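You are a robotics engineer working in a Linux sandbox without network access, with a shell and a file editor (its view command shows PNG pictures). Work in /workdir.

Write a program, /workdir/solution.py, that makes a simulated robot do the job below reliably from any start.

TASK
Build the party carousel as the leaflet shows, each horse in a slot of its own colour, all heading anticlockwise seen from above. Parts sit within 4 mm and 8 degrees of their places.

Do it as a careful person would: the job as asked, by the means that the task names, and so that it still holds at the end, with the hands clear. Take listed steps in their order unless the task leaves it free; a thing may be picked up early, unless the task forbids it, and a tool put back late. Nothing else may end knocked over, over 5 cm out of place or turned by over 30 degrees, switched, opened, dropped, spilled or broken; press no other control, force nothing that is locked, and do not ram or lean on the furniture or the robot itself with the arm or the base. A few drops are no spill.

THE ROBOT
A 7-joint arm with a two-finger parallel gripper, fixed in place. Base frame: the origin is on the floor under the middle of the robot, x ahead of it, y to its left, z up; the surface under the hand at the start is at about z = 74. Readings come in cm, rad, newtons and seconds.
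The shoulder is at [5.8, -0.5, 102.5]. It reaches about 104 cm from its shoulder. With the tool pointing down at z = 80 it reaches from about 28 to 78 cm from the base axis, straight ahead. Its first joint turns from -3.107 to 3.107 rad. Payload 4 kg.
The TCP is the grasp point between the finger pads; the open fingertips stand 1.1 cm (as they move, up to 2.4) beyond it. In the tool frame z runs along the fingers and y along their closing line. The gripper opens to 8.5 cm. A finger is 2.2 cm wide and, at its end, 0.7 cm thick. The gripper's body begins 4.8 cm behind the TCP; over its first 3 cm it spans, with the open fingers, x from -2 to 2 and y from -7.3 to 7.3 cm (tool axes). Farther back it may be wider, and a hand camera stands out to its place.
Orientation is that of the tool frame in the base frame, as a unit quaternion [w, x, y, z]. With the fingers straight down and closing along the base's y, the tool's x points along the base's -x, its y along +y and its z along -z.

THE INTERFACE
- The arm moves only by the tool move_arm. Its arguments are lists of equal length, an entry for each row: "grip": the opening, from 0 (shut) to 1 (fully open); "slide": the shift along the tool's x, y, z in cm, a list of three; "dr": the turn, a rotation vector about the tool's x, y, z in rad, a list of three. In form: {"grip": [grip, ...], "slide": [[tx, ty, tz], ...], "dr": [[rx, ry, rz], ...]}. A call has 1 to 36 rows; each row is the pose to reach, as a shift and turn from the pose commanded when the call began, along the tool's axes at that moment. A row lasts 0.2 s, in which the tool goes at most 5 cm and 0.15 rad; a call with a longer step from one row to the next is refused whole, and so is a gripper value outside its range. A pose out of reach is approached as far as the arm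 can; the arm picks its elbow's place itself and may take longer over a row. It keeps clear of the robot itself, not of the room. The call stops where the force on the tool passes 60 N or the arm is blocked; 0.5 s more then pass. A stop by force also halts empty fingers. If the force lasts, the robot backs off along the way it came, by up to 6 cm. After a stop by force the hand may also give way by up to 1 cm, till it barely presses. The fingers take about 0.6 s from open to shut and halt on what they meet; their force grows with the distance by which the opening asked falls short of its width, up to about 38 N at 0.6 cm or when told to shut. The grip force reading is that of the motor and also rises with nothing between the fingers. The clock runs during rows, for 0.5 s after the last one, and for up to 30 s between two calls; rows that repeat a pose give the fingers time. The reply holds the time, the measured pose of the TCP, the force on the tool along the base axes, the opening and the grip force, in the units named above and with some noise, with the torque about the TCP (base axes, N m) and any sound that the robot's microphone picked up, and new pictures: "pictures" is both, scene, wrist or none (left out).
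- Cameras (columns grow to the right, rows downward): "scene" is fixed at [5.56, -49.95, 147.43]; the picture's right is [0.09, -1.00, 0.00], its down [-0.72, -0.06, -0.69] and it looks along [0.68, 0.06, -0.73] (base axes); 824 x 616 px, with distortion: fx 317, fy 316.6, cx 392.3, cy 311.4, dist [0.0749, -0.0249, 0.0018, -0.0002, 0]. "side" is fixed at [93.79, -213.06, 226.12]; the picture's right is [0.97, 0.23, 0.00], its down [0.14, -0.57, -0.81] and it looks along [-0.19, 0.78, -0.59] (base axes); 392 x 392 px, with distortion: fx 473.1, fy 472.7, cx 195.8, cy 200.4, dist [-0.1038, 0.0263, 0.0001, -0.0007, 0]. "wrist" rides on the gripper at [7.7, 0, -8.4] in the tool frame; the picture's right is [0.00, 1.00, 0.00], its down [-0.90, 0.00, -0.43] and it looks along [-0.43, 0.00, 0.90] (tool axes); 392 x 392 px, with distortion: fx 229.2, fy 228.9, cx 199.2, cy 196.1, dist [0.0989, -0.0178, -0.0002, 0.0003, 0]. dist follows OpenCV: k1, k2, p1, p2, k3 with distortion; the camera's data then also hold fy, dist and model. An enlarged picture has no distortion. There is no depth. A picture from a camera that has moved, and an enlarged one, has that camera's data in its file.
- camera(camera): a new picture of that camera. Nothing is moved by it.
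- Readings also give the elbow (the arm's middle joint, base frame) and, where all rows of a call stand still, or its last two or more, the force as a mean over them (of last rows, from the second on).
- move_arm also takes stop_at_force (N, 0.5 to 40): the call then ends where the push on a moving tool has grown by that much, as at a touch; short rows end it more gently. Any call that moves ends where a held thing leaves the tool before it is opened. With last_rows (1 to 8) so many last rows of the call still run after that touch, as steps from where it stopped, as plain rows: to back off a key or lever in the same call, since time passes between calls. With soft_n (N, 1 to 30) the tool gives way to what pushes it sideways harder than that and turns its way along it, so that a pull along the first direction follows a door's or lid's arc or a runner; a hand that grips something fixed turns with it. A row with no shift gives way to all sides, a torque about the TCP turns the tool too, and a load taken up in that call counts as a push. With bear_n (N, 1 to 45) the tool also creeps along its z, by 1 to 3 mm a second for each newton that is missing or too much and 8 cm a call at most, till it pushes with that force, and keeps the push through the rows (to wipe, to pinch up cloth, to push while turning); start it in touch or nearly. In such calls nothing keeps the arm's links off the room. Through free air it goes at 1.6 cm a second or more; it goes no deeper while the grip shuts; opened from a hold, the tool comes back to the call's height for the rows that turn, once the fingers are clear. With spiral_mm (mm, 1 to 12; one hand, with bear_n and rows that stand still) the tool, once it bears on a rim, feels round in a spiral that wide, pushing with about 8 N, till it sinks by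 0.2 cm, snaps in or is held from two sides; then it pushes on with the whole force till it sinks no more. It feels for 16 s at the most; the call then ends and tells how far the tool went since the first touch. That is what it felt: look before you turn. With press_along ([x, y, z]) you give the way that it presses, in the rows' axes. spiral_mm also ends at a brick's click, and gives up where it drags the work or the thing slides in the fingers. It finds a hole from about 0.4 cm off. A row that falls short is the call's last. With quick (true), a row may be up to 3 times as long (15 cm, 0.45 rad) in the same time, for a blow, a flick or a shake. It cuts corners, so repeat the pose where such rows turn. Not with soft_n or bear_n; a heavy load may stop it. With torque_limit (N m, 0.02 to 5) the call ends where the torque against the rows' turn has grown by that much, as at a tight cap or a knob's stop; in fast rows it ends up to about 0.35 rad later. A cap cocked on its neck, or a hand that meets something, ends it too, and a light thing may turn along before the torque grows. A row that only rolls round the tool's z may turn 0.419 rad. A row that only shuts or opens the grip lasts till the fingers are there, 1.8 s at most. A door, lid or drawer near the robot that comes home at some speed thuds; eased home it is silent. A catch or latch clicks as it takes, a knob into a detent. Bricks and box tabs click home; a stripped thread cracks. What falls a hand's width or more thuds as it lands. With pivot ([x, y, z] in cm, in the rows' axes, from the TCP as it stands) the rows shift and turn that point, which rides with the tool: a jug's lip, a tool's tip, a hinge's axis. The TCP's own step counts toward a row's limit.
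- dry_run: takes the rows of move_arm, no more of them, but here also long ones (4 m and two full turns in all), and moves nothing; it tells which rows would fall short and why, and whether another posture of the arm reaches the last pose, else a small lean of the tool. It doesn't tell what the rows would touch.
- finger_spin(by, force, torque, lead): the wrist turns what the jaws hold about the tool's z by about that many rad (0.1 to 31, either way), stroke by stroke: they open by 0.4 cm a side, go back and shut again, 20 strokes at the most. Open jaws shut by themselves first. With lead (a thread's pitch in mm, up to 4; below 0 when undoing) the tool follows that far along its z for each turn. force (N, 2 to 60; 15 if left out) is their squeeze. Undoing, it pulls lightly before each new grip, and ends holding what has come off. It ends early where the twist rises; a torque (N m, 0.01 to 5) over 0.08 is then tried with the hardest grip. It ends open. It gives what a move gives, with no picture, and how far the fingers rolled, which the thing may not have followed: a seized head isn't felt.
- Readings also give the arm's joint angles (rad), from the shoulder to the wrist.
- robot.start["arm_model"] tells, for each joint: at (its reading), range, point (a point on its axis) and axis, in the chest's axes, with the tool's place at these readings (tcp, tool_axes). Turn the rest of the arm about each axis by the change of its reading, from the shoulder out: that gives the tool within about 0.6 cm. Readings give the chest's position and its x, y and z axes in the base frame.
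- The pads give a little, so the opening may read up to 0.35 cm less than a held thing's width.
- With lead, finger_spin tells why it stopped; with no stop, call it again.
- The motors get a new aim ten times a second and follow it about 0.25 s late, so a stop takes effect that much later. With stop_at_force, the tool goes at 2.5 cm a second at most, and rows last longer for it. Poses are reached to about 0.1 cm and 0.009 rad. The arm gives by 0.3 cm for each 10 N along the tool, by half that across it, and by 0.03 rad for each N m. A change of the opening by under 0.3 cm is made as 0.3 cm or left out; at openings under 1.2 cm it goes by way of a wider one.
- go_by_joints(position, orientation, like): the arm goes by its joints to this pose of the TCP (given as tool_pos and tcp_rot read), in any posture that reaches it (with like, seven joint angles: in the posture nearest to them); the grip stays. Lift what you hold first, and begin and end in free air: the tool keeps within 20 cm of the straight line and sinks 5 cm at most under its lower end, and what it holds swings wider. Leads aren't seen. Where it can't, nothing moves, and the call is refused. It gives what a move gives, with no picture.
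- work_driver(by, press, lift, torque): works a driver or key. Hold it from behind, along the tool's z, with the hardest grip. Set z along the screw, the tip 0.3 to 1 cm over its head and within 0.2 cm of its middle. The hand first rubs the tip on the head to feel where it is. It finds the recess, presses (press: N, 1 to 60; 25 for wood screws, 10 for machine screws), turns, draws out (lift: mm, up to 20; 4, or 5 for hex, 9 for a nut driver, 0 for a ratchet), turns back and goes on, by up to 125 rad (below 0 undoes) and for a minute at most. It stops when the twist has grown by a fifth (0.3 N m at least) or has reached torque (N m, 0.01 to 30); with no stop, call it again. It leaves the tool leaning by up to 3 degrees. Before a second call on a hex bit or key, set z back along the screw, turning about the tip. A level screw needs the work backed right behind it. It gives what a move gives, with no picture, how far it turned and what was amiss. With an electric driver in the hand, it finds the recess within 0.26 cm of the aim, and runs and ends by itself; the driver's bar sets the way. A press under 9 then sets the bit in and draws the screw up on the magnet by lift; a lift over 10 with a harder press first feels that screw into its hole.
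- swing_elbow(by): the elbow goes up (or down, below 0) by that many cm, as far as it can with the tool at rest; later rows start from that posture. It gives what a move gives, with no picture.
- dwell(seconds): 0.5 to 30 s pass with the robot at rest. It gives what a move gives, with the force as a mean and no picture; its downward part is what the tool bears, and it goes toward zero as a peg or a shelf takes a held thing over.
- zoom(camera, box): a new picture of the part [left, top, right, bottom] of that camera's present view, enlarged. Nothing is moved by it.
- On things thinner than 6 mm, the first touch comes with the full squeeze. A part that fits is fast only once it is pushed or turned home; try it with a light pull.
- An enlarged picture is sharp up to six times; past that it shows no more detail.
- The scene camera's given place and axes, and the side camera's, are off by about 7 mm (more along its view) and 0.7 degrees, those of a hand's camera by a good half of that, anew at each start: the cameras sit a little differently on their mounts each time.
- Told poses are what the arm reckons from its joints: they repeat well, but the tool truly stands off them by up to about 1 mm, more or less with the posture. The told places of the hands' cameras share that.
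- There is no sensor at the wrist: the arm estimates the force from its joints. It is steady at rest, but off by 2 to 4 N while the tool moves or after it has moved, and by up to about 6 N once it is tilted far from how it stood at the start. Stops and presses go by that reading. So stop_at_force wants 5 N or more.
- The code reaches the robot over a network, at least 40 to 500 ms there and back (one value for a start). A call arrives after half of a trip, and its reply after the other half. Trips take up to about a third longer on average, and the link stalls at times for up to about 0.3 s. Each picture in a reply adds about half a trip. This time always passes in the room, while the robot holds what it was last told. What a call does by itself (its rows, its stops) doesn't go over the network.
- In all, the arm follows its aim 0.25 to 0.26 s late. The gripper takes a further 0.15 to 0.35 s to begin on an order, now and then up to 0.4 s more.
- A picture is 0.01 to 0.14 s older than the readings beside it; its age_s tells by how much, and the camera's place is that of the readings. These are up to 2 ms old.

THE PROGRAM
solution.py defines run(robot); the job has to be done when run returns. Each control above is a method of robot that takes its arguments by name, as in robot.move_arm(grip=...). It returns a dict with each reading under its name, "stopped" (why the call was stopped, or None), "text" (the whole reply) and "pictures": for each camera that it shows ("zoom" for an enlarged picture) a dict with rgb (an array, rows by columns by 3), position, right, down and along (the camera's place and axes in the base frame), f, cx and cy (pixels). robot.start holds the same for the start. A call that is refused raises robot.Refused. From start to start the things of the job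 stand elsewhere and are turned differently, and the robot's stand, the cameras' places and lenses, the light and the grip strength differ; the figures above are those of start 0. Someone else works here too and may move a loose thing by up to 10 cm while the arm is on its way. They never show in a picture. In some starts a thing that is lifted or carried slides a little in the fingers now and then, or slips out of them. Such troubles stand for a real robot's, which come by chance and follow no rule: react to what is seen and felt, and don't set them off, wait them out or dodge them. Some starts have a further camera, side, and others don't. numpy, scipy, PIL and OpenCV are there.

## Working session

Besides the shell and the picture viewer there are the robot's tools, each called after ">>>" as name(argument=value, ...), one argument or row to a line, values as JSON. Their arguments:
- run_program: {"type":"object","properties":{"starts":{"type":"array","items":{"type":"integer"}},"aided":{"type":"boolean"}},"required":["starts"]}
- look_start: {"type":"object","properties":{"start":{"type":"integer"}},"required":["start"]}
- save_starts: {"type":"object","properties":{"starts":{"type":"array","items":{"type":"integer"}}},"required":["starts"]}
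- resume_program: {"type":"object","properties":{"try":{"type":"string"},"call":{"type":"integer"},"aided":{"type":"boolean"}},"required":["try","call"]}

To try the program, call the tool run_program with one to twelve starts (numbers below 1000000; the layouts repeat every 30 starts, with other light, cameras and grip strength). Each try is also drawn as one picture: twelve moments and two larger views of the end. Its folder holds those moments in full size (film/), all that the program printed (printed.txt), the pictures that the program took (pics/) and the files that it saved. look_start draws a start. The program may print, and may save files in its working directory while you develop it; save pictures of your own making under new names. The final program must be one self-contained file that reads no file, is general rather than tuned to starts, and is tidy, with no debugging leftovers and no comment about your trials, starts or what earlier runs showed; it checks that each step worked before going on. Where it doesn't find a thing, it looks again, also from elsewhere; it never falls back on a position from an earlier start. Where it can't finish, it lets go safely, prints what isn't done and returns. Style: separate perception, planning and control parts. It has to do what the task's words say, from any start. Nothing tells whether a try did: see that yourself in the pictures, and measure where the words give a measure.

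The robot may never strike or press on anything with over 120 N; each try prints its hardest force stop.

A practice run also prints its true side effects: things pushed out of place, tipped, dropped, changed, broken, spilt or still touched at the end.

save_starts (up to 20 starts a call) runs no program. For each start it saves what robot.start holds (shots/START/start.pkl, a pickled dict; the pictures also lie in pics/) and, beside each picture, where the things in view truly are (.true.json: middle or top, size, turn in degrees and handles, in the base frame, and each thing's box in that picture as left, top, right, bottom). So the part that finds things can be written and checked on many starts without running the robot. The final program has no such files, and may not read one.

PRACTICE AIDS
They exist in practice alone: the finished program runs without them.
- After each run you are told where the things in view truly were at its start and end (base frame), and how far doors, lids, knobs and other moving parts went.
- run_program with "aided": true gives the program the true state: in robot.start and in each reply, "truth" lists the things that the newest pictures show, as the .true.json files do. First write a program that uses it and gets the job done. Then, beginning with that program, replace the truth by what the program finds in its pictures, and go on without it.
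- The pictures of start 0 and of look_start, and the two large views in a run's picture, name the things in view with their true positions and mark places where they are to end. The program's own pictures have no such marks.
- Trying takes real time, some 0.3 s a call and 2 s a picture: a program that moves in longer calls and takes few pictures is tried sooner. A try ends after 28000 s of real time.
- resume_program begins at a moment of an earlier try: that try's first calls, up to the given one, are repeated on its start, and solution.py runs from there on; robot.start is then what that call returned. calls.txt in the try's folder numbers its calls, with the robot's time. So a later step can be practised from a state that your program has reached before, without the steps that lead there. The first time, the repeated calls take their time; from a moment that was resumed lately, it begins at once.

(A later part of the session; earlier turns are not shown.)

```bash
cd /workdir; cat dev/p5_arm.py dev/p6_planner.py
```

```text
# =============================================================================
# Planning: what the arm reaches and the ways it takes
# =============================================================================

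UPPER_ARM, FOREARM, WRIST_TO_TCP = 42.1, 31.4, 30.95
JOINT_BOUNDS = np.array([[-2.9, 2.9], [-2.0, 2.0], [-1, 1], [0.3, 2.42], [-2.7, 2.7], [0.2, 1.95], [-2.85, 2.85]])


def upright_tool(heading):
    """The tool pointing down, its camera looking toward the heading."""
    return turn(UP * heading) @ np.diag([-1.0, 1.0, -1.0])


class Kinematics:
    """The arm with its elbow straight above the line from shoulder to wrist."""

    def __init__(self, start):
        chest = frame(start["chest position"], np.transpose(start["chest axes"]))
        first, second = apply(chest, start["arm_model"]["point"][:2])
        self.shoulder = np.array([first[0], first[1], second[2]])

    def bearing(self, point):
        return np.arctan2(point[1] - self.shoulder[1], point[0] - self.shoulder[0])

    def posture(self, pose):
        """The joint angles for a tool pose; a wrist out of reach gives a straight elbow."""
        wrist = pose[:3, 3] - WRIST_TO_TCP * pose[:3, 2]
        span = np.linalg.norm(wrist - self.shoulder)
        elbow = np.arccos(np.clip((span ** 2 - UPPER_ARM ** 2 - FOREARM ** 2) / (2 * UPPER_ARM * FOREARM), -1, 1))
        lean = (np.arccos((wrist - self.shoulder)[2] / span)
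                - np.arctan2(FOREARM * np.sin(elbow), UPPER_ARM + FOREARM * np.cos(elbow)))
        bearing = self.bearing(wrist)
        hand = (turn(UP * bearing) @ turn([0, lean + elbow, 0])).T @ pose[:3, :3]
        return np.array([bearing, lean, 0, elbow, -np.arctan2(hand[1, 2], hand[0, 2]),
                         np.arccos(np.clip(hand[2, 2], -1, 1)), np.arctan2(hand[2, 1], hand[2, 0])])

    def slack(self, pose):
        """How far the joints stay from their bounds at a pose; below zero it is out of reach."""
        angles = self.posture(pose)
        return min((angles - JOINT_BOUNDS[:, 0]).min(), (JOINT_BOUNDS[:, 1] - angles).min())

    def elbow(self, pose):
        bearing, lean = self.posture(pose)[:2]
        return self.shoulder + turn(UP * bearing) @ turn([0, lean, 0]) @ UP * UPPER_ARM

    def stance(self, pose):
        """A tool pose as bearing, distance, height, roll and the three terms of its tilt."""
        point = pose[:3, 3]
        bearing, heading = self.bearing(point), np.arctan2(-pose[0, 1], pose[1, 1])
        return np.array([bearing, np.hypot(*(point - self.shoulder)[:2]), point[2], (heading - bearing) % (2 * np.pi),
                         *turn_vector(upright_tool(heading).T @ pose[:3, :3])])

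    def pose_at(self, stance):
        bearing, distance, height, roll = stance[:4]
        x, y = self.shoulder[:2] + distance * np.array([np.cos(bearing), np.sin(bearing)])
        return frame((x, y, height), upright_tool(bearing + roll) @ turn(stance[4:]))

    def within_reach(self, pose):
        """The pose, drawn as far toward the middle of the arm's range as it has to be."""
        stance = self.stance(pose)
        for _ in range(100):
            elbow = self.posture(self.pose_at(stance))[3]
            if JOINT_BOUNDS[3, 0] + 0.1 < elbow < JOINT_BOUNDS[3, 1] - 0.02:
                break
            stance[1] += 0.5 if elbow > 1.5 else -0.5
        return self.pose_at(stance)

    def sweep(self, start, end):
        """Poses from start to end, round the shoulder and never through the last joint's stop."""
        first, last = self.stance(start), self.stance(end)
        change = np.abs(last - first)
        count = int(max(gap(start, end)[0] / 3, change[[0, *range(3, 7)]].max() / 0.15)) + 2
        return [self.pose_at(stance) for stance in np.linspace(first, last, count)]

    def pose_of(self, angles):
        bearing, lean, _, elbow, twist, bend, roll = angles
        upper, fore = (turn(UP * bearing) @ turn([0, angle, 0]) for angle in (lean, lean + elbow))
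        hand = fore @ turn(-UP * twist) @ turn([0, bend, 0]) @ turn(UP * (np.pi - roll))
        return frame(self.shoulder + (UPPER_ARM * upper + FOREARM * fore + WRIST_TO_TCP * hand) @ UP, hand)

    def swing(self, start, end):
        """Poses from start to end with all joints turning evenly."""
        first, last = self.posture(start), self.posture(end)
        count = int(np.abs(last - first).max() / 0.08) + 2
        return [self.pose_of(angles) for angles in np.linspace(first, last, count)]

    def links(self, pose, opening, elbow=None):
        """The hand and the arm as balls."""
        elbow = self.elbow(pose) if elbow is None else elbow
        wrist = pose[:3, 3] - WRIST_TO_TCP * pose[:3, 2]
        return np.concatenate([moved_beads(pose, hand_beads(round(opening, 1))), beads(wrist, elbow, 5.0),
                               beads(elbow, self.shoulder, 5.5)])


def blend(start, end, share):
    rotation = start[:3, :3] @ turn(share * turn_vector(start[:3, :3].T @ end[:3, :3]))
    return frame(start[:3, 3] + share * (end[:3, 3] - start[:3, 3]), rotation)


def paced(poses, step, swing=0.125):
    """One pose for each row of a move along the poses, gathering and losing speed gently."""
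    lengths = [max(distance / step, angle / swing, 1e-6) for distance, angle in map(gap, poses, poses[1:])]
    marks = np.cumsum([0, *lengths])
    for count in itertools.count(1):
        speeds = np.minimum(np.minimum(np.arange(1, count + 1), np.arange(count, 0, -1)) / 2.5, 1)
        if speeds.sum() >= marks[-1]:
            break
    places = np.interp(np.cumsum(speeds) / speeds.sum() * marks[-1], marks, np.arange(len(poses)))
    legs = np.minimum(places.astype(int), len(poses) - 2)
    return [blend(poses[leg], poses[leg + 1], place - leg) for leg, place in zip(legs, places)]


# =============================================================================
# Planning: grasps, places and routes clear of all that is known
# =============================================================================

BACK_OFF = 7.0    # how far behind a grasp, along the fingers, the hand stops to look
HOVER = 2.5       # how far above the mouth of its seat a part stops to be looked at
ROOMY = 2.5       # a clearance that needs no improving
SPREADS = {1.8: 0.0, 1.1: 0.6, 0.6: 1.5}    # by how much the fingers open beyond a part, and the cost of it
NO_LOAD = np.zeros((0, 4))

# tool: the tool's pose in the part's frame. opening: that of the fingers as they come and go.
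Grasp = namedtuple("Grasp", "tool hold opening cost")

# Where a part is to go: its possible poses, each with how much less it is liked; the thing that it
# goes on, if any; and how high above it starts down.
Goal = namedtuple("Goal", "places support lift")


def backed_off(pose, distance=BACK_OFF):
    return pose @ frame((0, 0, -distance))


def tilt_of(tool):
    return np.pi - lean_of(tool)


@functools.cache
def pad_settings(hold, lowest, tilt):
    """Tool poses at a tilt with the pads on a hold and their lowest corner at a height, the firmest first."""
    rotation = upright_tool(0) @ turn([0, tilt, 0])
    face = np.array([(x, 0, z) for x in np.linspace(-0.5, 0.5, 5) * hold.breadth
                     for z in np.linspace(hold.low, hold.high, 25)])
    settings = []
    for side in np.linspace(-2.4, 2.4, 49):
        tip = np.array([side, 0, lowest + 1.1 * abs(np.sin(tilt))])
        x, _, z = ((face - tip) @ rotation).T
        inside = np.clip(np.minimum(1.1 - np.abs(x), np.minimum(-z, 3.6 + z)), 0, 0.8)
        firmness = np.sqrt(inside / 0.8).mean() * (hold.high - hold.low) * (1 - 0.01 * abs(side))
        if firmness > (0.15 if hold.breadth else 0.3):
            settings.append((firmness, backed_off(frame(tip, rotation), fingertip(hold.width))))
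    return sorted(settings, key=lambda setting: -setting[0])


def grasps(kind, pose, upright_after):
    """The ways to take a part as it rests, the best first."""
    lying = lean_of(pose) > 0.5
    options = []
    for hold in kind.holds:
        closings, heights, tilts = hold.closings, [hold.low], np.arange(-8, 9) * np.pi / 24
        if lying:
            level = np.arctan2(pose[2, 1], pose[2, 0]) + QUARTER
            closings = closings or [level + half + lean for half in (0, np.pi) for lean in (0, -0.2, 0.2, -0.4, 0.4)]
            heights = np.arange(hold.low - (0 if upright_after else 1.0), hold.high - 0.7, 0.5)
            tilts = np.arange(-13, 14) * np.pi / (24 if upright_after else 18)
        for closing, tilt in itertools.product(closings or np.arange(24) * np.pi / 12, tilts):
            about = frame(yaw=closing - QUARTER)
            attitude = pose @ about @ frame(rotation=upright_tool(0) @ turn([0, tilt, 0]))
            if abs(attitude[2, 1]) > 0.72 or tilt_of(attitude) > 1.1:
                continue
            cost = (hold.cost + tilt_of(attitude) + (abs(tilt) if upright_after else tilt_of(attitude))
                    + 2 * abs(attitude[2, 1]))
            tips = oblong(1.1, hold.width / 2 + 1, fingertip(hold.width))
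            for lowest in heights:
                for firmness, tool in pad_settings(hold, lowest, tilt):
                    if apply(pose @ about @ tool, tips)[:, 2].min() > TABLE_TOP + 0.12:
                        options += [Grasp(about @ tool, hold, hold.width + spread, cost + extra + 0.5 / firmness)
                                    for spread, extra in SPREADS.items()]
                        break
    return sorted(options, key=lambda grasp: grasp.cost)


def own_cost(kind, grasp):
    """What speaks against a grasp because the hand comes near the rest of the part."""
    skin = apply(inverse(grasp.tool), kind.skin)
    jutting = skin[(np.abs(skin[:, 1]) > grasp.hold.width / 2 + 0.06) | (skin[:, 2] < -2.5)]
    balls = np.concatenate([moved_beads(frame((0, 0, -back)), hand_beads(grasp.opening)) for back in (0, 1.5, 3)]
                           + [hand_beads(grasp.hold.width)])
    clearance = Obstacles([jutting]).clearance(balls)
    return np.inf if clearance < 0.1 else 0.1 / (clearance + 0.2) * (kind is FLAG)


def seat_goal(kind, support, seat):
    """The goal of a part in a seat. Canopy and flag are best turned as the leaflet draws them."""
    place = support.pose @ seat.pose
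    turns = seat.turns or 24
    places = [(place @ frame(yaw=k * 2 * np.pi / turns), 0.0) for k in range(turns)]
    if kind.turns and not seat.turns:
        turns = max(kind.turns, 2)
        drawn = [frame(place[:3, 3], yaw=yaw_of(support.root.pose) + k * 2 * np.pi / turns) for k in range(turns)]
        places = [(pose, 0.0) for pose in drawn] + [(pose, 3.0) for pose, _ in places]
    return Goal(places, support, seat.depth + HOVER)


class Obstacles:
    """The surfaces of some things, for asking how far balls stay from them."""

    def __init__(self, points):
        self.tree = cKDTree(np.concatenate([*points, [[0, 0, -1e3]]]), balanced_tree=False, compact_nodes=False)

    def clearance(self, balls):
        least = ROOMY
        for group, bound in ((balls[balls[:, 3] <= 1], 1), (balls[balls[:, 3] > 1], 5.5)):
            distances = self.tree.query(group[:, :3], distance_upper_bound=bound + ROOMY)[0]
            least = (distances - group[:, 3]).min(initial=least)
        return least


class Planner:
    """Chooses grasps and routes among the things that are known, leaving out the one being handled."""

    def __init__(self, kinematics, tabletop, handled=None):
        self.kinematics, self.tabletop = kinematics, tabletop
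        self.things = [thing for thing in tabletop.things if thing is not handled]
        self.obstacles = Obstacles([thing.skin for thing in self.things])
        self.neighbours = functools.cache(
            lambda support: Obstacles([thing.skin for thing in self.things if thing is not support]))
        corners = tabletop.edge.points[tabletop.edge.vertices]
        self.fence = ConvexHull(np.concatenate([corners, (circle(25, 0, 8) + kinematics.shoulder)[:, :2]]))

    def headroom(self, balls):
        """How far balls stay above the table, and off the walls that may stand round it."""
        return (np.minimum(balls[:, 2] - TABLE_TOP, 6 - beyond(self.fence, balls)) - balls[:, 3]).min()

    def room(self, poses, opening, load=NO_LOAD):
        """The least clearance of the robot and its load at some tool poses."""
        balls = np.concatenate([part for pose in poses
                                for part in (self.kinematics.links(pose, opening), moved_beads(pose, load))])
        return min(self.obstacles.clearance(balls), self.headroom(balls))

    def hand_cost(self, tool, grasp, support, lift, allowance):
        """What speaks against having the hand here, coming and going both along its fingers and upward."""
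        poses = [tool, backed_off(tool, 3), backed_off(tool), *[shifted(tool, UP * lift * k / 3) for k in (1, 2, 3)]]
        if self.kinematics.slack(tool) < 0 or self.obstacles.clearance(moved_beads(tool, hand_beads(grasp.opening))) < 0.12:
            return np.inf
        slack = min(self.kinematics.slack(pose) for pose in (poses[0], poses[2], poses[5]))
        cost = 3 * max(0.3 - slack, 0)
        if slack < 0 or cost >= allowance:
            return np.inf
        balls = np.concatenate([self.kinematics.links(pose, grasp.opening) for pose in poses]
                               + [moved_beads(tool, hand_beads(grasp.hold.width))])
        if self.headroom(balls) < 0.08 or self.obstacles.clearance(balls) < 0.12:
            return np.inf
        return cost + 0.3 / (self.neighbours(support).clearance(balls) + 0.1) - 0.3 / (ROOMY + 0.1)

    def roll_cost(self, start, end):
        return 0.04 * abs(self.kinematics.stance(start)[3] - self.kinematics.stance(end)[3])

    def choose_place(self, grasp, start, goal, allowance=np.inf):
        """The best of a goal's poses for a held part, with its cost; or None."""
        best = None
        for cost, k in sorted((dislike + self.roll_cost(start, place @ grasp.tool), k)
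                              for k, (place, dislike) in enumerate(goal.places)):
            if cost >= allowance:
                break
            place = goal.places[k][0]
            cost += self.hand_cost(place @ grasp.tool, grasp, goal.support, goal.lift, allowance - cost)
            if cost < allowance:
                best, allowance = (place, cost), cost - 0.05
        return best

    def choose_grasp(self, thing, start, goal, shunned=()):
        """The best grasp that serves to take a thing and to bring it to its goal, or None.

        Grasps like the shunned tool poses are taken only for want of others.
        """
        best, allowance = None, 9.0
        for grasp in grasps(thing.kind, thing.pose, lean_of(goal.places[0][0]) < 0.5):
            if grasp.cost >= allowance:
                break
            tool = thing.pose @ grasp.tool
            cost = grasp.cost + self.roll_cost(start, tool) + sum(gap(tool, other)[1] < 0.6 for other in shunned)
            cost += self.hand_cost(tool, grasp, thing.support, 4, allowance - cost)
            cost += own_cost(thing.kind, grasp) if cost < allowance else 0
            place = self.choose_place(grasp, tool, goal, allowance - cost) if cost < allowance else None
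            if place:
                best, allowance = grasp, cost + place[1] - 0.03
        return best

    def parking(self, thing):
        """Poses on free stretches of the table, in easy reach, in which a thing rests as it does now."""
        spots = self.tabletop.spots(3, 9)
        distances = np.linalg.norm((spots - self.kinematics.shoulder)[:, :2], axis=1)
        room = cKDTree(np.concatenate([other.skin[:, :2] for other in self.things])).query(spots[:, :2])[0]
        costs = (0.2 * np.abs(distances - 50) - np.minimum(room, thing.kind.mesh.radius + 12)
                 + 0.05 * np.linalg.norm(spots - thing.middle, axis=1))
        attitude = shifted(thing.pose, -np.r_[thing.middle[:2], thing.skin[:, 2].min()])
        places = []
        for _ in range(2):
            best = costs.argmin()
            if room[best] > thing.kind.mesh.radius + 1.5:
                places += [frame(spots[best], yaw=k * np.pi / 4) @ attitude for k in range(8)]
            costs[np.linalg.norm(spots - spots[best], axis=1) < 12] = np.inf
        return places

    def detours(self, thing, start, goal):
        """Goals from which a part that can't go straight to its own could be taken there."""
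        if thing.kind in HORSES.values():
            for rack in self.tabletop.of_kind(RACK):
                free = [stall for stall in STALLS
                        if all(gap(other.pose, rack.pose @ stall.pose)[0] > 1 for other in self.things)]
                if free and thing.support is not rack:
                    places = [place for stall in free for place in seat_goal(thing.kind, rack, stall).places]
                    yield Goal(places, rack, free[0].depth + HOVER)
        places = self.parking(thing)
        handy = [place for place in places[:8] if self.choose_grasp(Thing(thing.kind, place), start, goal)]
        for chosen in filter(None, (handy, places)):
            yield Goal([(place, 0.0) for place in chosen], None, HOVER)

    def showings(self, grasp, start, view):
        """Tool poses over the table that turn a held part's underside to a fixed camera, the best first."""
        eye, options = view.pose[:3, 3], []
        for bearing, distance, height in itertools.product(np.arange(-0.9, 1, 0.3), (42, 52, 62, 72), (22, 30)):
            foot = self.kinematics.shoulder * [1, 1, 0] + turn(UP * bearing) @ [distance, 0, TABLE_TOP + height]
            if beyond(self.tabletop.edge, foot[None])[0] > -10 or not view.shows(view.project(foot), 40):
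                continue
            sight = unit(eye - foot)
            for slant, side in itertools.product((0.5, 0.75), (-0.5, 0, 0.5)):
                down = turn(UP * side) @ turn(unit(np.cross(UP, sight)) * slant) @ sight
                for roll in np.arange(12) * np.pi / 6:
                    across = unit(np.cross(UP, down))
                    rotation = np.c_[across, np.cross(across, down), -down] @ turn(UP * roll)
                    tool = frame(foot, rotation) @ grasp.tool
                    slack = self.kinematics.slack(tool)
                    if slack > 0.1:
                        options.append((tilt_of(tool) + 1.5 * np.arccos(down @ sight) + 0.01 * gap(start, tool)[0]
                                        + 0.02 * np.linalg.norm(eye - foot) + 0.3 / slack, tool))
        tools = (tool for _, tool in sorted(options, key=lambda option: option[0]))
        return list(itertools.islice((tool for tool in tools if self.room([tool], grasp.opening) >= ROOMY), 40))[::13]

    def route(self, start, end, opening, load=NO_LOAD, floor=TABLE_TOP):
        """Legs from one tool pose to another: up, across and down, as low as is safe. None if there is no way."""
        kinematics = self.kinematics

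        def room(poses):
            return self.room(poses, opening, load)

        def passable(poses):
            angles = np.array([kinematics.posture(pose) for pose in poses])
            return (min(map(kinematics.slack, poses[1:])) > min(kinematics.slack(start), 0) - 0.1
                    and np.abs(np.diff(angles[:, [4, 6]], axis=0)).max() < 0.9)

        rising, sinking = room([start]), room([end])
        direct = kinematics.sweep(start, end)
        if len(direct) < 4 and room(direct) > min(rising, sinking) - 0.2 and passable(direct):
            return [direct]
        for height in np.arange(max(start[2, 3], end[2, 3], floor), TABLE_TOP + 55, 3):
            first, last = (kinematics.within_reach(shifted(pose, UP * (height - pose[2, 3]))) for pose in (start, end))
            up, across, down = (kinematics.sweep(*ends) for ends in ((start, first), (first, last), (last, end)))
            if not passable(across):
                across = kinematics.swing(first, last)
            if (all(map(passable, (up, across, down))) and room(across) > ROOMY - 0.1
                    and room(up) > min(rising, 0.5 * rising, 1) - 0.1
                    and room(down) > min(sinking, 0.5 * sinking, 1) - 0.1):
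                return [leg for leg in (up, across, down) if max(gap(leg[0], leg[-1])) > 0.005] or [direct]
        return None
```

```bash
cd /workdir; cat dev/p7_control.py dev/p8_job.py
```

```text
# =============================================================================
# Control
# =============================================================================

class Setback(Exception):
    """A step went wrong in a way that another attempt may put right."""


class Arm:
    """Moves the tool and the fingers, and keeps the latest readings."""

    def __init__(self, robot):
        self.robot = robot
        self.reading = robot.start
        self.kinematics = Kinematics(robot.start)
        self.aim = self.pose
        self.grip = WIDEST

    @property
    def pose(self):
        return frame(self.reading["tool_pos"], Rotation.from_quat(np.roll(self.reading["tcp_rot"], -1)).as_matrix())

    @property
    def opening(self):
        return float(np.clip(self.reading["opening"], 0, WIDEST))

    @property
    def force(self):
        return np.array(self.reading.get("mean force", self.reading["force"]))

    def links(self):
        return self.kinematics.links(self.pose, self.opening, np.array(self.reading["elbow"]))

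    def run_rows(self, poses, **options):
        """Goes through one pose a row. Tells whether it got to the end."""
        for first in range(0, len(poses), 36):
            batch = poses[first:first + 36]
            steps = [inverse(self.aim) @ pose for pose in batch]
            self.reading = self.robot.move_arm(grip=[self.grip / WIDEST] * len(steps),
                                               slide=[step[:3, 3].tolist() for step in steps],
                                               dr=[turn_vector(step[:3, :3]).tolist() for step in steps], **options)
            distance, angle = gap(self.pose, batch[-1])
            if self.reading["stopped"] or distance > 0.9 or angle > 0.06:
                self.aim = self.pose
                return False
            self.aim = batch[-1]
        return True

    def travel(self, legs, step=4.0):
        """Follows the legs of a route, each a list of poses, and comes to rest."""
        rows = [row for leg in legs for row in paced(leg, step)]
        if not self.run_rows(rows + rows[-1:]):
            raise Setback("the arm did not get where it was sent")

    def move(self, pose, step=2.5):
        self.travel([[self.aim, pose]], step)

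    def biased(self, pose):
        """What to aim at for a pose nearby, given how far the tool stands off its present aim."""
        return shifted(pose, self.aim[:3, 3] - self.pose[:3, 3])

    def steer(self, pose, point=(0, 0, 0)):
        """Moves to a pose and takes out what error is left at a point of the tool frame."""
        aim = self.biased(pose)
        for _ in range(4):
            error = apply(pose, point) - apply(self.pose, point)
            if np.linalg.norm(error * [1, 1, 0.5]) < 0.025 and gap(self.pose, pose)[1] < 0.015:
                break
            self.move(aim, 1.5)
            aim = shifted(self.aim, np.clip(apply(pose, point) - apply(self.pose, point), -0.4, 0.4))

    def lift_elbow(self):
        if self.reading["elbow"][2] < self.kinematics.elbow(self.pose)[2] - 1.5:
            self.reading = self.robot.swing_elbow(by=30)

    def feel(self, pose, step, force):
        """Moves straight to a pose unless it meets a push. Tells whether it got there."""
        return self.run_rows(paced([self.aim, pose], step) + [pose] * 2, stop_at_force=force)

        self.grip = float(np.clip(opening, 0, WIDEST))
        self.run_rows([self.aim] * 3)

    def settle_posture(self, pose):
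        """Goes to a pose by the joints, with the elbow up."""
        quaternion = np.roll(Rotation.from_matrix(pose[:3, :3]).as_quat(), 1)
        self.reading = self.robot.go_by_joints(position=pose[:3, 3].tolist(), orientation=quaternion.tolist(),
                                               like=self.kinematics.posture(pose).tolist())
        self.aim = self.pose


class Cameras:
    """Takes pictures and turns them into views."""

    def __init__(self, robot, arm):
        self.robot, self.arm = robot, arm
        self.mounts = {"wrist": Mount([0.4, 0.4, 0.6, 0.008, 0.008, 0.008]),
                       "scene": Mount([0.7, 0.7, 1.1, 0.013, 0.013, 0.013])}
        self.first = {name: self.view(name, robot.start["pictures"][name]) for name in self.mounts}
        self.first_tool = arm.pose

    def view(self, name, picture):
        return View(picture, self.mounts[name], self.arm.links())

    def shoot(self, name):
        return self.view(name, self.robot.camera(camera=name)["pictures"][name])

    def close_up(self, name, point, radius):
        """A list with the enlarged view of a ball; empty where the camera doesn't face it."""
        lens = self.first[name]
        if name == "wrist":
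            point = apply(self.first_tool @ inverse(self.arm.pose), point)
        pixel = lens.project(point)
        if not lens.shows(pixel, 0):
            return []
        half = np.clip(radius / lens.pixel_size(point) * lens.size / lens.size.min(), lens.size / 14, lens.size / 2 - 1)
        middle = np.clip(pixel, half, lens.size - half)
        box = [int(edge) for edge in (*(middle - half), *(middle + half))]
        return [self.view(name, self.robot.zoom(camera=name, box=box)["pictures"]["zoom"])]


# =============================================================================
# The job: looking round
# =============================================================================

LOOKOUT_HEIGHT = TABLE_TOP + 36


class Scout:
    """Carries the hand's camera about, finds the things and keeps their poses up to date."""

    def __init__(self, arm, cameras, tabletop):
        self.arm, self.cameras, self.tabletop = arm, cameras, tabletop
        self.kinematics = arm.kinematics

    def lookout(self, point, roll, height=LOOKOUT_HEIGHT):
        tool = upright_tool(self.kinematics.bearing(point) + roll)
        return self.kinematics.within_reach(frame((point[0], point[1], height), tool))

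    def go(self, pose):
        """Takes the empty hand to a pose, over the top of any part that may have been moved into its way."""
        legs = Planner(self.kinematics, self.tabletop).route(self.arm.aim, pose, self.arm.grip, floor=TABLE_TOP + 19)
        if legs is None:
            raise Setback("no clear way for the hand")
        self.arm.travel(legs)

    def find_base(self):
        """Finds the base, if need be from several places, and brings the hand above it."""
        self.arm.move(shifted(self.arm.aim, UP * max(LOOKOUT_HEIGHT - self.arm.aim[2, 3], 0.5)))
        views = [self.cameras.first["scene"]]
        for bearing in (0, -0.6, 0.6, None):
            for view in views:
                self.tabletop.seek([view], [BASE], 0.3)
            if self.tabletop.things:
                self.arm.settle_posture(self.lookout(self.tabletop.things[0].middle, 0.6))
                return self.tabletop.things[0]
            if bearing is not None:
                self.arm.settle_posture(self.lookout(turn(UP * bearing) @ [42, 0, 0], 0.6))
                views = [self.cameras.shoot("wrist"), self.cameras.shoot("scene")]
        raise Setback("the base is nowhere to be seen")

    def survey(self):
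        """Finds all things, and works out from them how the cameras truly sit."""
        tabletop, wrist, scene = self.tabletop, self.cameras.mounts["wrist"], self.cameras.mounts["scene"]
        tabletop.things.clear()
        centre = self.find_base().middle
        above = []
        for roll in (0.6, 2.2, 3.8, 5.4):
            self.arm.travel([self.kinematics.sweep(self.arm.aim, self.lookout(centre, roll))])
            above.append(self.cameras.shoot("wrist"))
        aside = [self.cameras.shoot("scene")]
        tabletop.things.clear()
        tabletop.seek(above[-1:], [BASE], 0.3)
        if not tabletop.things:
            raise Setback("the base is not where it seemed to be")
        base = tabletop.things[0]
        wrist.balance(above, base.pose)
        scene.balance(aside, base.pose)
        base.pose = refined(above, BASE, base.pose, [], 1.0, 0.05, [wrist]).pose
        tabletop.trace_edge(above + aside)
        tabletop.seek(above, [DECK, RACK, CANOPY, HOLDER], 0.45)
        self.align_wrist(above, tabletop.things)
        self.align_scene(aside, (3, 2, 1, 0.5, 0.3))
        tabletop.take_stock(above + aside)
        self.search(STOCK, lookouts=4)
        close = []
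        for roll, tilt in ((4.7, 0.35), (3.1, 0), (1.2, -0.35)):
            tool = upright_tool(self.kinematics.bearing(base.middle) + roll) @ turn([0, tilt, 0])
            pose = backed_off(frame(base.middle, tool), 12)
            if Planner(self.kinematics, tabletop).room([pose], WIDEST) < 2 or self.kinematics.slack(pose) < 0:
                pose = self.lookout(base.middle, roll, TABLE_TOP + 21)
            self.go(pose)
            close.append(self.cameras.shoot("wrist"))
        if not self.follow(base, close[-1:]):
            self.align_wrist(above + close, [base])
        self.review(aside[0])

    def align_wrist(self, views, things):
        guesses = [seated_guess(thing, 2) for thing in things]
        fit(views, guesses, self.tabletop.bodies(things), mounts=[self.cameras.mounts["wrist"]])
        for thing, guess in zip(things, guesses):
            self.tabletop.relocate(thing, guess.pose)

    def align_scene(self, views, reaches):
        guesses = [Guess(*thing.body, []) for thing in self.tabletop.things]
        fit(views, guesses, [], reaches, [self.cameras.mounts["scene"]])

    def search(self, kinds, near=None, lookouts=10):
        """Looks from one place after another till nothing of these kinds is lacking."""
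        if near is None:
            spots = self.tabletop.spots(22, 4)
            middle = self.tabletop.things[0].middle
            places = [(spot, roll) for spot, roll in zip(spots, itertools.cycle((0.6, 5.6)))]
            places.sort(key=lambda place: abs(np.linalg.norm(place[0] - middle) - 30))
            poses = [self.lookout(*place) for place in places]
        else:
            poses = [self.lookout(near, roll, TABLE_TOP + 26) for roll in (0.6, 2.2, 3.8, 5.4)]
        views = []
        for pose in poses[:lookouts]:
            if not self.tabletop.lacking(kinds):
                return
            try:
                self.go(pose)
            except Setback:
                continue
            views = views[-3:] + [self.cameras.shoot("wrist")]
            self.tabletop.trace_edge(views[-1:])
            self.tabletop.take_stock(views + [self.cameras.shoot("scene")])

    def follow(self, root, views):
        """Refits a thing that bears others, wherever nearby it now stands. Tells whether it had been moved."""
        whole, others = self.tabletop.whole(root), self.tabletop.bodies(self.tabletop.borne_by(root))
        guess = refined(views, whole.kind, root.pose, others, 0.3, 0.04)
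        if guess.agreement < 0.35 and guess.count > 60:
            spots = grid(root.pose[:2, 3] - 13, root.pose[:2, 3] + 13, 0.6).reshape(-1, 3)
            for _, pose in likely_poses(views, whole.kind, np.eye(4), spots, [], 4):
                rival = refined(views, whole.kind, pose, others, 0.8, 0.2)
                guess = rival if rival.agreement > max(guess.agreement + 0.1, 0.3) else guess
        moved = gap(guess.pose, root.pose)[0] > 0.4
        if guess.agreement > 0.25:
            self.tabletop.relocate(root, guess.pose)
        return moved

    def review(self, scene, views=()):
        """Checks in a scene view that all still stands where it stood. Tells whether anything had moved."""
        tabletop, moved = self.tabletop, False
        for thing in [thing for thing in tabletop.things if thing.support is None]:
            members = tabletop.borne_by(thing)
            guess = refined([scene], thing.kind, thing.pose, tabletop.bodies([thing]), 0.4, 0.05)
            if guess.count < 25:
                continue
            if guess.agreement > 0.4 * thing.clarity and gap(guess.pose, thing.pose)[0] < 1.5:
                thing.clarity = max(thing.clarity, guess.agreement)
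            elif thing.kind is BASE:
                moved |= self.follow(thing, [scene, *views])
            elif thing.clarity > 0.4:
                tabletop.forget(thing)
                moved = True
        if moved:
            tabletop.take_stock([scene, *views])
        return moved

    def inspect(self, thing, views):
        """Refits a part that the hand is about to take. Tells whether it is there."""
        others = [other for other in self.tabletop.things if other is not thing]
        bodies = [other.body for other in others]
        poses = [thing.pose]
        if thing.kind.turns == 1 and lean_of(thing.pose) < 0.3:
            turns = 2 if thing.support else 12
            poses = [thing.pose @ frame(yaw=k * 2 * np.pi / turns) for k in range(turns)]
        guess = max((refined(views, thing.kind, pose, bodies, 0.5, 0.15) for pose in poses),
                    key=lambda guess: guess.agreement)
        NOTE("inspect", thing, guess)
        if guess.agreement < 0.35:
            return False
        thing.pose = guess.pose
        return True


# =============================================================================
# The job: taking parts and seating them
# =============================================================================

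class Builder:
    """Takes one part after another and puts it into its seat."""

    def __init__(self, robot):
        self.arm = Arm(robot)
        self.kinematics = self.arm.kinematics
        self.cameras = Cameras(robot, self.arm)
        self.tabletop = Tabletop()
        self.scout = Scout(self.arm, self.cameras, self.tabletop)
        self.held = self.grasp = None

    def planner(self, handled):
        return Planner(self.kinematics, self.tabletop, handled)

    def loose(self, kind):
        """The parts of a kind that are not on the carousel yet, those nearest to the shoulder first."""
        built = self.tabletop.borne_by(self.tabletop.things[0])
        parts = [thing for thing in self.tabletop.of_kind(kind) if thing not in built]
        return sorted(parts, key=lambda thing: np.linalg.norm(thing.middle - self.kinematics.shoulder))

    def approach(self, part, places, support, lift):
        """Brings the open hand before a part and has a close look. Gives the grasp to take it by."""
        for _ in range(4):
            grasp = self.planner(part).choose_grasp(part, self.arm.aim, places, support, lift)
            if grasp is None:
                return None
            if gap(self.arm.aim, backed_off(part.pose @ grasp.tool))[0] < 1.5 and self.arm.grip == grasp.width + SPREAD \
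                    and gap(self.arm.aim, part.pose @ grasp.tool)[1] < 0.3:
                return grasp
            self.arm.grip = grasp.width + SPREAD
            self.scout.go(backed_off(part.pose @ grasp.tool))
            self.arm.lift_elbow()
            views = [self.cameras.shoot("wrist")]
            there = self.scout.inspect(part, views)
            if not there:
                self.tabletop.forget(part.support or part)
            scene = self.cameras.shoot("scene")
            self.scout.review(scene, views)
            if part not in self.tabletop.things:
                self.tabletop.take_stock(views + [scene])
                raise Setback(f"the {part.kind.name} was not where it had been")
        return grasp

    def take(self, part, grasp):
        """Closes the fingers on a part that the hand stands before, and lifts it clear."""
        tool = part.pose @ grasp.tool
        self.arm.steer(backed_off(tool, 4.5))
        if not self.arm.feel(self.arm.biased(tool), 0.5, 8):
            self.arm.move(backed_off(self.arm.aim))
            raise Setback(f"the fingers met something beside the {part.kind.name}")
        self.arm.steer(tool)
        hold = inverse(self.arm.pose) @ part.pose
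        self.arm.set_grip(0)
        NOTE("grip", part, self.arm.opening)
        if not grasp.width - 0.35 < self.arm.opening < grasp.width + 0.25:
            self.let_go(grasp.width)
            raise Setback(f"the fingers did not close properly on the {part.kind.name}")
        self.held, self.grasp = part, grasp._replace(tool=inverse(centred(hold, grasp)))
        lift = 3.0 if part.support else 1.5
        part.support, part.clarity = None, 0.0
        self.arm.feel(shifted(self.arm.aim, UP * lift), 0.5, 20)
        self.check_hold()

    def let_go(self, width):
        self.arm.set_grip(width + SPREAD)
        self.held = None
        self.arm.move(backed_off(self.arm.aim), 1.5)

    def check_hold(self):
        """Notes where the held part is now, or that it has left the fingers."""
        part = self.held
        part.pose = self.arm.pose @ inverse(self.grasp.tool)
        if self.arm.opening < self.grasp.width - 0.4:
            self.held = None
            self.tabletop.forget(part)
            raise Dropped(part)

    def carry(self, pose):
        """Brings the held part to a pose."""
        skin = apply(inverse(self.grasp.tool), self.held.kind.skin)
        load = np.c_[skin, np.full(len(skin), 0.2)][::len(skin) // 300 + 1]
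        legs = self.planner(self.held).route(self.arm.aim, pose @ self.grasp.tool, self.grasp.width, load)
        if legs is None:
            raise Setback(f"no clear way for the {self.held.kind.name}")
        try:
            self.arm.travel(legs, 3.0)
        finally:
            self.check_hold()

    def held_guess(self, slack):
        """A guess for the held part, which may have slid and swung between the pads."""
        tool, pose = self.arm.pose, self.arm.pose @ inverse(self.grasp.tool)
        x, y, z = tool[:3, :3].T
        round_hold = any(hold.closings is None and hold.width == self.grasp.width for hold in self.held.kind.holds)
        spin = 0.05 * slack if round_hold else 0.01
        shifts, swings = [0.1 * slack * x, 0.04 * y, 0.1 * slack * z], [0.025 * slack * y, 0.01 * np.cross(y, pose[:3, 2])]
        swings += [spin * pose[:3, 2]] if self.held.kind.turns else []
        freedoms = [[*shift, 0, 0, 0] for shift in shifts] + [[0, 0, 0, *swing] for swing in swings]
        return Guess(self.held.kind.mesh, pose, freedoms, tool[:3, 3] + z)

    def measure(self, support, views, slack):
        """Fits the held part and the carousel, or the rack, to views that show both."""
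        tabletop, part = self.tabletop, self.held
        self.check_hold()
        root = support
        while root.support:
            root = root.support
        members = tabletop.borne_by(root)
        held, under = self.held_guess(slack), seated_guess(tabletop.whole(root), 0.5 * slack)
        drift = Mount([0.1, 0.1, 0.1, 0, 0, 0])
        reaches = (0.8, 0.5, 0.25, 0.1, 0.04) if slack > 1 else (0.2, 0.1, 0.04)
        fit(views, [held, under], tabletop.bodies([part, *members]), reaches, count=400)
        NOTE("measure", part, held, under)
        if held.agreement > 0.25:
            self.grasp = self.grasp._replace(tool=inverse(held.pose) @ self.arm.pose)
            part.pose = held.pose
        if under.agreement > 0.25:
            tabletop.relocate(root, under.pose)
        elif under.count > 60:
            self.scout.follow(root, views + [self.cameras.shoot("scene")])
        return held.agreement > 0.25

    def find_hole(self):
        """Shows the post's underside to the scene camera and notes how its square hole is turned."""
        eye = self.cameras.first["scene"].pose[:3, 3]
        for tool in self.planner(self.held).showings(self.grasp, self.arm.aim, self.cameras.first["scene"])[:3]:
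            self.carry(tool @ inverse(self.grasp.tool))
            views = self.cameras.close_up("scene", self.held.pose[:3, 3], 5)
            guess = self.held_guess(3)
            guess = Guess(POST.mesh, guess.start, np.r_[guess.freedoms, spreads((0.5, 0.5, 0.5))], guess.about)
            fit(views, [guess], [], (1.2, 0.6, 0.25, 0.1, 0.05))
            angle, plainness = hole_turn(views[0], guess.pose)
            NOTE("hole", self.held, guess, angle, plainness)
            if guess.agreement > 0.3 and plainness > 0.4:
                self.grasp = self.grasp._replace(tool=frame(yaw=-angle) @ self.grasp.tool)
                return
        raise Setback("the hole under the post could not be made out")

    def insert(self, support, seat):
        """Lines the held part up over its seat and lowers it home. Tells whether it got there."""
        part, lift = self.held, seat.depth + 2.5
        choice = self.planner(part).choose_place(self.grasp, self.arm.aim, preferred(part.kind, support, seat),
                                                 support, lift)
        if choice is None:
            raise Setback(f"no room for the hand at the {part.kind.name}'s seat")
        within = inverse(support.pose) @ choice[0]
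        self.carry(shifted(support.pose @ within, UP * lift))
        self.arm.lift_elbow()
        foot = (support.pose @ within)[:3, 3]
        if not self.measure(support, [self.cameras.shoot("wrist"), *self.cameras.close_up("scene", foot + UP * 2, 12)], 4):
            raise Setback(f"the {part.kind.name} could not be made out in the hand")
        for attempt in range(4):
            self.arm.steer(shifted(support.pose @ within, UP * (seat.depth + 0.5)) @ self.grasp.tool)
            foot = (support.pose @ within)[:3, 3]
            self.measure(support, [self.cameras.shoot("wrist"), *self.cameras.close_up("scene", foot + UP * 2, 9)], 1)
            place = support.pose @ within
            self.arm.steer(shifted(place, UP * (seat.depth + 0.25)) @ self.grasp.tool, inverse(self.grasp.tool)[:3, 3])
            NOTE("before", part, place, self.arm.pose @ inverse(self.grasp.tool))
            self.arm.feel(shifted(self.arm.aim, -UP * (seat.depth + 0.4)), 0.2, 8)
            self.check_hold()
            NOTE("after", part, place, part.pose)
            if part.pose[2, 3] - place[2, 3] < 0.25:
                part.pose = place
                return True
            self.arm.move(shifted(self.arm.aim, UP * (place[2, 3] + seat.depth + 0.6 - part.pose[2, 3])), 0.5)
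        return False

    def check_seated(self, part, support):
        """Looks whether a part that was let go sits where it should."""
        tabletop, base = self.tabletop, self.tabletop.things[0]
        views = [self.cameras.shoot("wrist")]
        under = seated_guess(tabletop.whole(base))
        guess = Guess(part.kind.mesh, part.pose, spreads((0.2, 0.2, 0.15), 0.03, 0.06 if part.kind.turns else 0),
                      part.pose[:3, 3])
        members = tabletop.borne_by(base)
        fit(views, [guess, under], tabletop.bodies([part, *members]), count=400)
        place = under.pose @ inverse(base.pose) @ part.pose
        tabletop.relocate(base, under.pose)
        distance, angle = gap(guess.pose, place)
        NOTE("seated", part, guess, under, (inverse(place) @ guess.pose))
        if guess.agreement > 0.25 and distance < 0.35 and angle < 0.12:
            part.pose, part.support = place @ frame(yaw=yaw_of(inverse(place) @ guess.pose)), support
            return True
        part.pose = guess.pose
        if guess.agreement <= 0.25:
            tabletop.forget(part)
        return False

    def attempt(self, kind, support, seat):
        """One go at getting a part of a kind into a seat. Gives the part."""
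        if not self.loose(kind):
            self.scout.search([kind])
        for part in self.loose(kind):
            grasp = self.approach(part, preferred(kind, support, seat), support, seat.depth + 2.5)
            if grasp:
                break
        else:
            raise Setback(f"no {kind.name} can be taken")
        self.take(part, grasp)
        if kind is POST:
            self.find_hole()
        if not self.insert(support, seat):
            raise Setback(f"the {kind.name} does not go home")
        self.let_go(self.grasp.width)
        if not self.check_seated(part, support):
            raise Setback(f"the {kind.name} does not sit properly")
        return part

    def install(self, kind, support, seat):
        for _ in range(5):
            try:
                return self.attempt(kind, support, seat)
            except Setback as setback:
                print(f"Trying again: {setback}.")
                if self.held:
                    raise
        raise Setback(f"the {kind.name} could not be put in place")

    def build(self):
        self.scout.survey()
        base = self.tabletop.things[0]
        column = self.install(COLUMN, base, COLUMN_SEAT)
        for slot, colour in zip(SLOTS, SLOT_COLOURS):
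            self.install(HORSES[colour], base, slot)
        deck = self.install(DECK, column, DECK_SEAT)
        for ring in RINGS:
            self.install(JAR, deck, ring)
        post = self.install(POST, column, POST_SEAT)
        canopy = self.install(CANOPY, post, CANOPY_SEAT)
        self.install(FLAG, canopy, FLAG_SEAT)
        self.arm.move(shifted(self.arm.aim, UP * 4))


class Dropped(Setback):
    def __init__(self, part):
        super().__init__(f"the {part.kind.name} slipped out of the fingers")
        self.part = part


def centred(hold, grasp):
    """A part's pose in the tool frame once the pads have drawn it into line with the planned grasp."""
    planned = inverse(grasp.tool)
    swing = turn_vector(hold[:3, :3] @ planned[:3, :3].T)[1]
    pinch = np.array([0, 0, fingertip(grasp.width) - 0.8])
    shift = (apply(hold @ grasp.tool, pinch) - pinch) * [1, 0, 1]
    return nudged(planned, np.array([*shift, 0, swing, 0]), pinch)


def preferred(kind, support, seat):
    return seatings(support, seat)


def run(robot):
    Builder(robot).build()
```

```bash
cd /workdir; cat tmp/harness.py tmp/lib.py tmp/rl.py tmp/t.py; cat tmp/p1.py tmp/p2.py; ls; ls runs* 2>/dev/null | head -30
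```

```text
"""dev harness: logs calls, prints notes"""
import sys,pickle,time,traceback; sys.path.insert(0,'/workdir/tmp')
import lib
from lib import *
np.set_printoptions(precision=2,suppress=True,linewidth=200)
class Proxy:
    def __init__(s,robot,logf):
        s._r=robot; s.start=robot.start; s.Refused=robot.Refused; s._f=logf; s.n=0; s.last=robot.start; s.truth={}
        pickle.dump(('start',{},robot.start),logf)
    def __getattr__(s,name):
        def call(**kw):
            r=getattr(s._r,name)(**kw); s.n+=1
            pickle.dump((name,kw,r),s._f); s._f.flush()
            if 'tool_pos' in r: s.last=r
            if r.get('stopped'): note('STOP',None,str(r['stopped'])[:90],np.array(r['force']))
            return r
        return call
ROBOT=None; OUT=None
def fmt(x):
    if isinstance(x,Guess): return '<%.2f n%d %s>'%(x.agreement,x.count,(x.amounts@x.freedoms*[1,1,1,57.3,57.3,57.3]).round(2) if len(x.amounts) else '')
    if isinstance(x,np.ndarray) and x.shape==(4,4): return '%s%s'%(x[:3,3].round(2),(turn_vector(x[:3,:3])*57.3).round(1))
    if isinstance(x,(float,np.floating)): return '%.2f'%x
    return str(x)
def note(tag,thing,*a):
    OUT.write(' '.join(['#%d t%.0f c%.0f'%(ROBOT.n,ROBOT.last['t'],time.process_time()),tag,thing.kind.name if thing else '']+[fmt(x) for x in a])+'\n'); OUT.flush()
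lib.NOTE=note
def go(robot,main=None):
    global ROBOT,OUT
    OUT=open('notes.txt','w'); ROBOT=Proxy(robot,open('log.pkl','wb'))
    lib.print=lambda *a:(note('PRINT',None,*a),print(*a))
    try: (main or lib.run)(ROBOT)
    except Exception: note('EXC',None,traceback.format_exc()); print(traceback.format_exc()[-700:])
import glob as _g
for _f in sorted(_g.glob('/workdir/dev/p*.py')): exec(compile(open(_f).read(),_f,'exec'))
"""reads a run's log"""
from geo import *
def readlog(run):
    d=glob.glob('/workdir/runs/%s*'%run)[0]; f=open(d+'/log.pkl','rb'); L=[]
    while True:
        try: L.append(pickle.load(f))
        except EOFError: return L
if __name__=='__main__':
    L=readlog(sys.argv[1]); a,b=int(sys.argv[2]),int(sys.argv[3]); ims=[];lab=[]
    for i in range(a,min(b+1,len(L))):
        for c,p in (L[i][2].get('pictures') or {}).items():
            if len(sys.argv)>6 and c not in sys.argv[6]: continue
            ims.append(np.ascontiguousarray(p['rgb'][...,::-1])); lab.append('%d %s'%(i,c))
    mont(ims,int(sys.argv[4]),int(sys.argv[5]),labels=lab); print(len(ims))
import json,glob,numpy as np
def truth(s):
    T=[]
    for f in sorted(glob.glob(f'shots/{s}/pics/*.true.json')):
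        for t in json.load(open(f))['things']:
            if not any(t['name']==u['name'] and t['centre']==u['centre'] for u in T): T.append(t)
    return T
if __name__=='__main__':
  for s in range(20):
    T=truth(s)
    print(s,len(T))
    for t in T:
        if 'horse' in t['name'] and t is not T[1]: continue
        print('    ',t['name'][-8:],t['centre'],t['yaw'],t['tilt'] or '', 'r=%.0f'%np.hypot(t['centre'][0]-5.8,t['centre'][1]),end=';')
    print()
  S={}
  for s in range(20):
    for t in truth(s): S.setdefault(t['name'],set()).add((tuple(t['size']),tuple(t['foot_top_z'])))
  print(S)
# offline planner test on true layouts
from f2 import *
lib.NOTE=lambda *a:0
def world(s):
    st=pickle.load(open(f'shots/{s}/start.pkl','rb'))
    class R: start=st
    a=Arm(R); C=Cameras(R,a); W=Tabletop()
    for t in sorted(truth(s),key=lambda t:'base' not in t['name']):
        if t['tilt']>5: continue
        k=NAME[t['name']]; P=frame(yaw=np.radians(t['yaw'])); c=np.array(t['centre'])-apply(P,k.mesh.centre); c[2]=75 if 'horse' in k.name else 74
        W.things.append(Thing(k,shifted(P,c)))
    W.trace_edge([C.first['scene']]); W.seek([C.first['scene']],[LEAFLET],.4)
    return a,C,W
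if __name__=='__main__':
  for s in map(int,sys.argv[1:]):
    a,C,W=world(s); K=a.kinematics; base=W.things[0]; cur=K.within_reach(frame([*base.pose[:2,3],110],upright_tool(K.bearing(base.pose[:3,3])+1))); out=[]; t0=time.time()
    sup={}
    for kind,sn,seat in [(COLUMN,'base',COLUMN_SEAT)]+[(HORSES[c],'base',sl) for sl,c in zip(SLOTS,SLOT_COLOURS)]+[(DECK,'column',DECK_SEAT)]+[(JAR,'deck',r) for r in RINGS]+[(POST,'column',POST_SEAT),(CANOPY,'post',CANOPY_SEAT),(FLAG,'canopy',FLAG_SEAT)]:
        sup['base']=base; S=sup[sn]; built=W.borne_by(base)
        parts=sorted([t for t in W.of_kind(kind) if t not in built],key=lambda t:np.linalg.norm(t.middle-K.shoulder))
        if not parts:
            th=Thing(kind,S.pose@seat.pose,S); W.things.append(th); sup[kind.name]=th; out.append(kind.name+':absent'); continue
        for th in parts:
            P=Planner(K,W,th); g=P.choose_grasp(th,cur,seatings(S,seat),S,seat.depth+2.5)
            if g: break
        if not g: out.append(kind.name+':NOGRASP'); th.pose=S.pose@seat.pose; th.support=S; sup[kind.name]=th; continue
        tool=th.pose@g.tool; r1=Planner(K,W).route(cur,backed_off(tool),g.width+SPREAD,floor=93)
        skin=apply(inverse(g.tool),kind.skin); load=np.c_[skin,np.full(len(skin),.2)][::len(skin)//300+1]
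        cur=shifted(tool,UP*(3 if 'horse' in kind.name else 1.5)); x=''
        if kind is POST:
            sh=P.showings(g,cur,C.first['scene']); rr=[P.route(cur,t,g.width,load) is not None for t in sh]; x=' show%s'%[(round(tilt_of(t),1),r) for t,r in zip(sh,rr)]
            if any(rr): cur=sh[rr.index(True)]
        pl=P.choose_place(g,cur,seatings(S,seat),S,seat.depth+2.5)[0]
        r2=P.route(cur,shifted(pl,UP*(seat.depth+2.5))@g.tool,g.width,load)
        out.append('%s w%.1f t%.1f%s%s%s'%(kind.name[:3],g.width,tilt_of(tool),'' if r1 else ' NOROUTE1','' if r2 else ' NOROUTE2',x.replace('np.float64','')))
        th.pose=pl; th.support=S; sup[kind.name]=th; cur=backed_off(pl@g.tool)
    print(s,'; '.join(out),'%.0fs'%(time.time()-t0),flush=True)
from p1 import *
KN={k.name:k for k in STOCK}
def world2(s):
    a,C,W=world(s); T,E=pickle.load(open(f'tmp/world{s}.pkl','rb')); W.things=[Thing(KN[n],p) for n,p,_ in T]
    for t,(_,_,i) in zip(W.things,T): t.support=None if i is None else W.things[i]
    W.edge=ConvexHull(E); return a,C,W
def d(th,g): return g and 'w%.1f o%.1f pick%.2f lean%.2f place%.2f z%.1f cost%.1f'%(g.hold.width,g.opening,tilt_of(th.pose@g.tool),(th.pose@g.tool)[2,1],tilt_of(g.tool),g.tool[2,3],g.cost)
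if __name__=='__main__':
  for s in map(int,sys.argv[1:]):
    a,C,W=world2(s); K=a.kinematics; base=W.things[0]; cur=K.within_reach(frame([*base.pose[:2,3],110],upright_tool(K.bearing(base.pose[:3,3])+1))); sup={'base':base}; fl=W.of_kind(FLAG)[0]
    for kind,sn,seat in [(COLUMN,'base',COLUMN_SEAT)]+[(HORSES[c],'base',sl) for sl,c in zip(SLOTS,SLOT_COLOURS)]+[(DECK,'column',DECK_SEAT)]+[(JAR,'deck',r) for r in RINGS]+[(POST,'column',POST_SEAT),(CANOPY,'post',CANOPY_SEAT),(FLAG,'canopy',FLAG_SEAT)]:
        S=sup[sn]; built=W.borne_by(base); t0=time.time(); goal=seat_goal(kind,S,seat)
        th=sorted([t for t in W.of_kind(kind) if t not in built],key=lambda t:np.linalg.norm(t.middle-K.shoulder))[0]
        P=Planner(K,W,th); g=P.choose_grasp(th,cur,goal)
        if kind in (COLUMN,FLAG,CANOPY): print(s,kind.name,d(th,g),'%.1fs'%(time.time()-t0))
        if not g:
            for G in P.detours(th,cur,goal):
                g=P.choose_grasp(th,cur,G); print('   detour',len(G.places),d(th,g),'%.1fs'%(time.time()-t0))
                if g:
                    th.pose=P.choose_place(g,cur,G)[0]; g=P.choose_grasp(th,cur,goal); print('   then',th.pose[:3,3],d(th,g)); break
        th.pose=S.pose@seat.pose; th.support=S; sup[kind.name]=th
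dev
pics
runs
shots
solution.py
start0
tmp
001_start0
004_start0
005_start0
006_start0
007_start0
008_start0
009_start0
010_start14
010_start16
010_start17
010_start18
010_start27
010_start8
011_start0
012_start0
```

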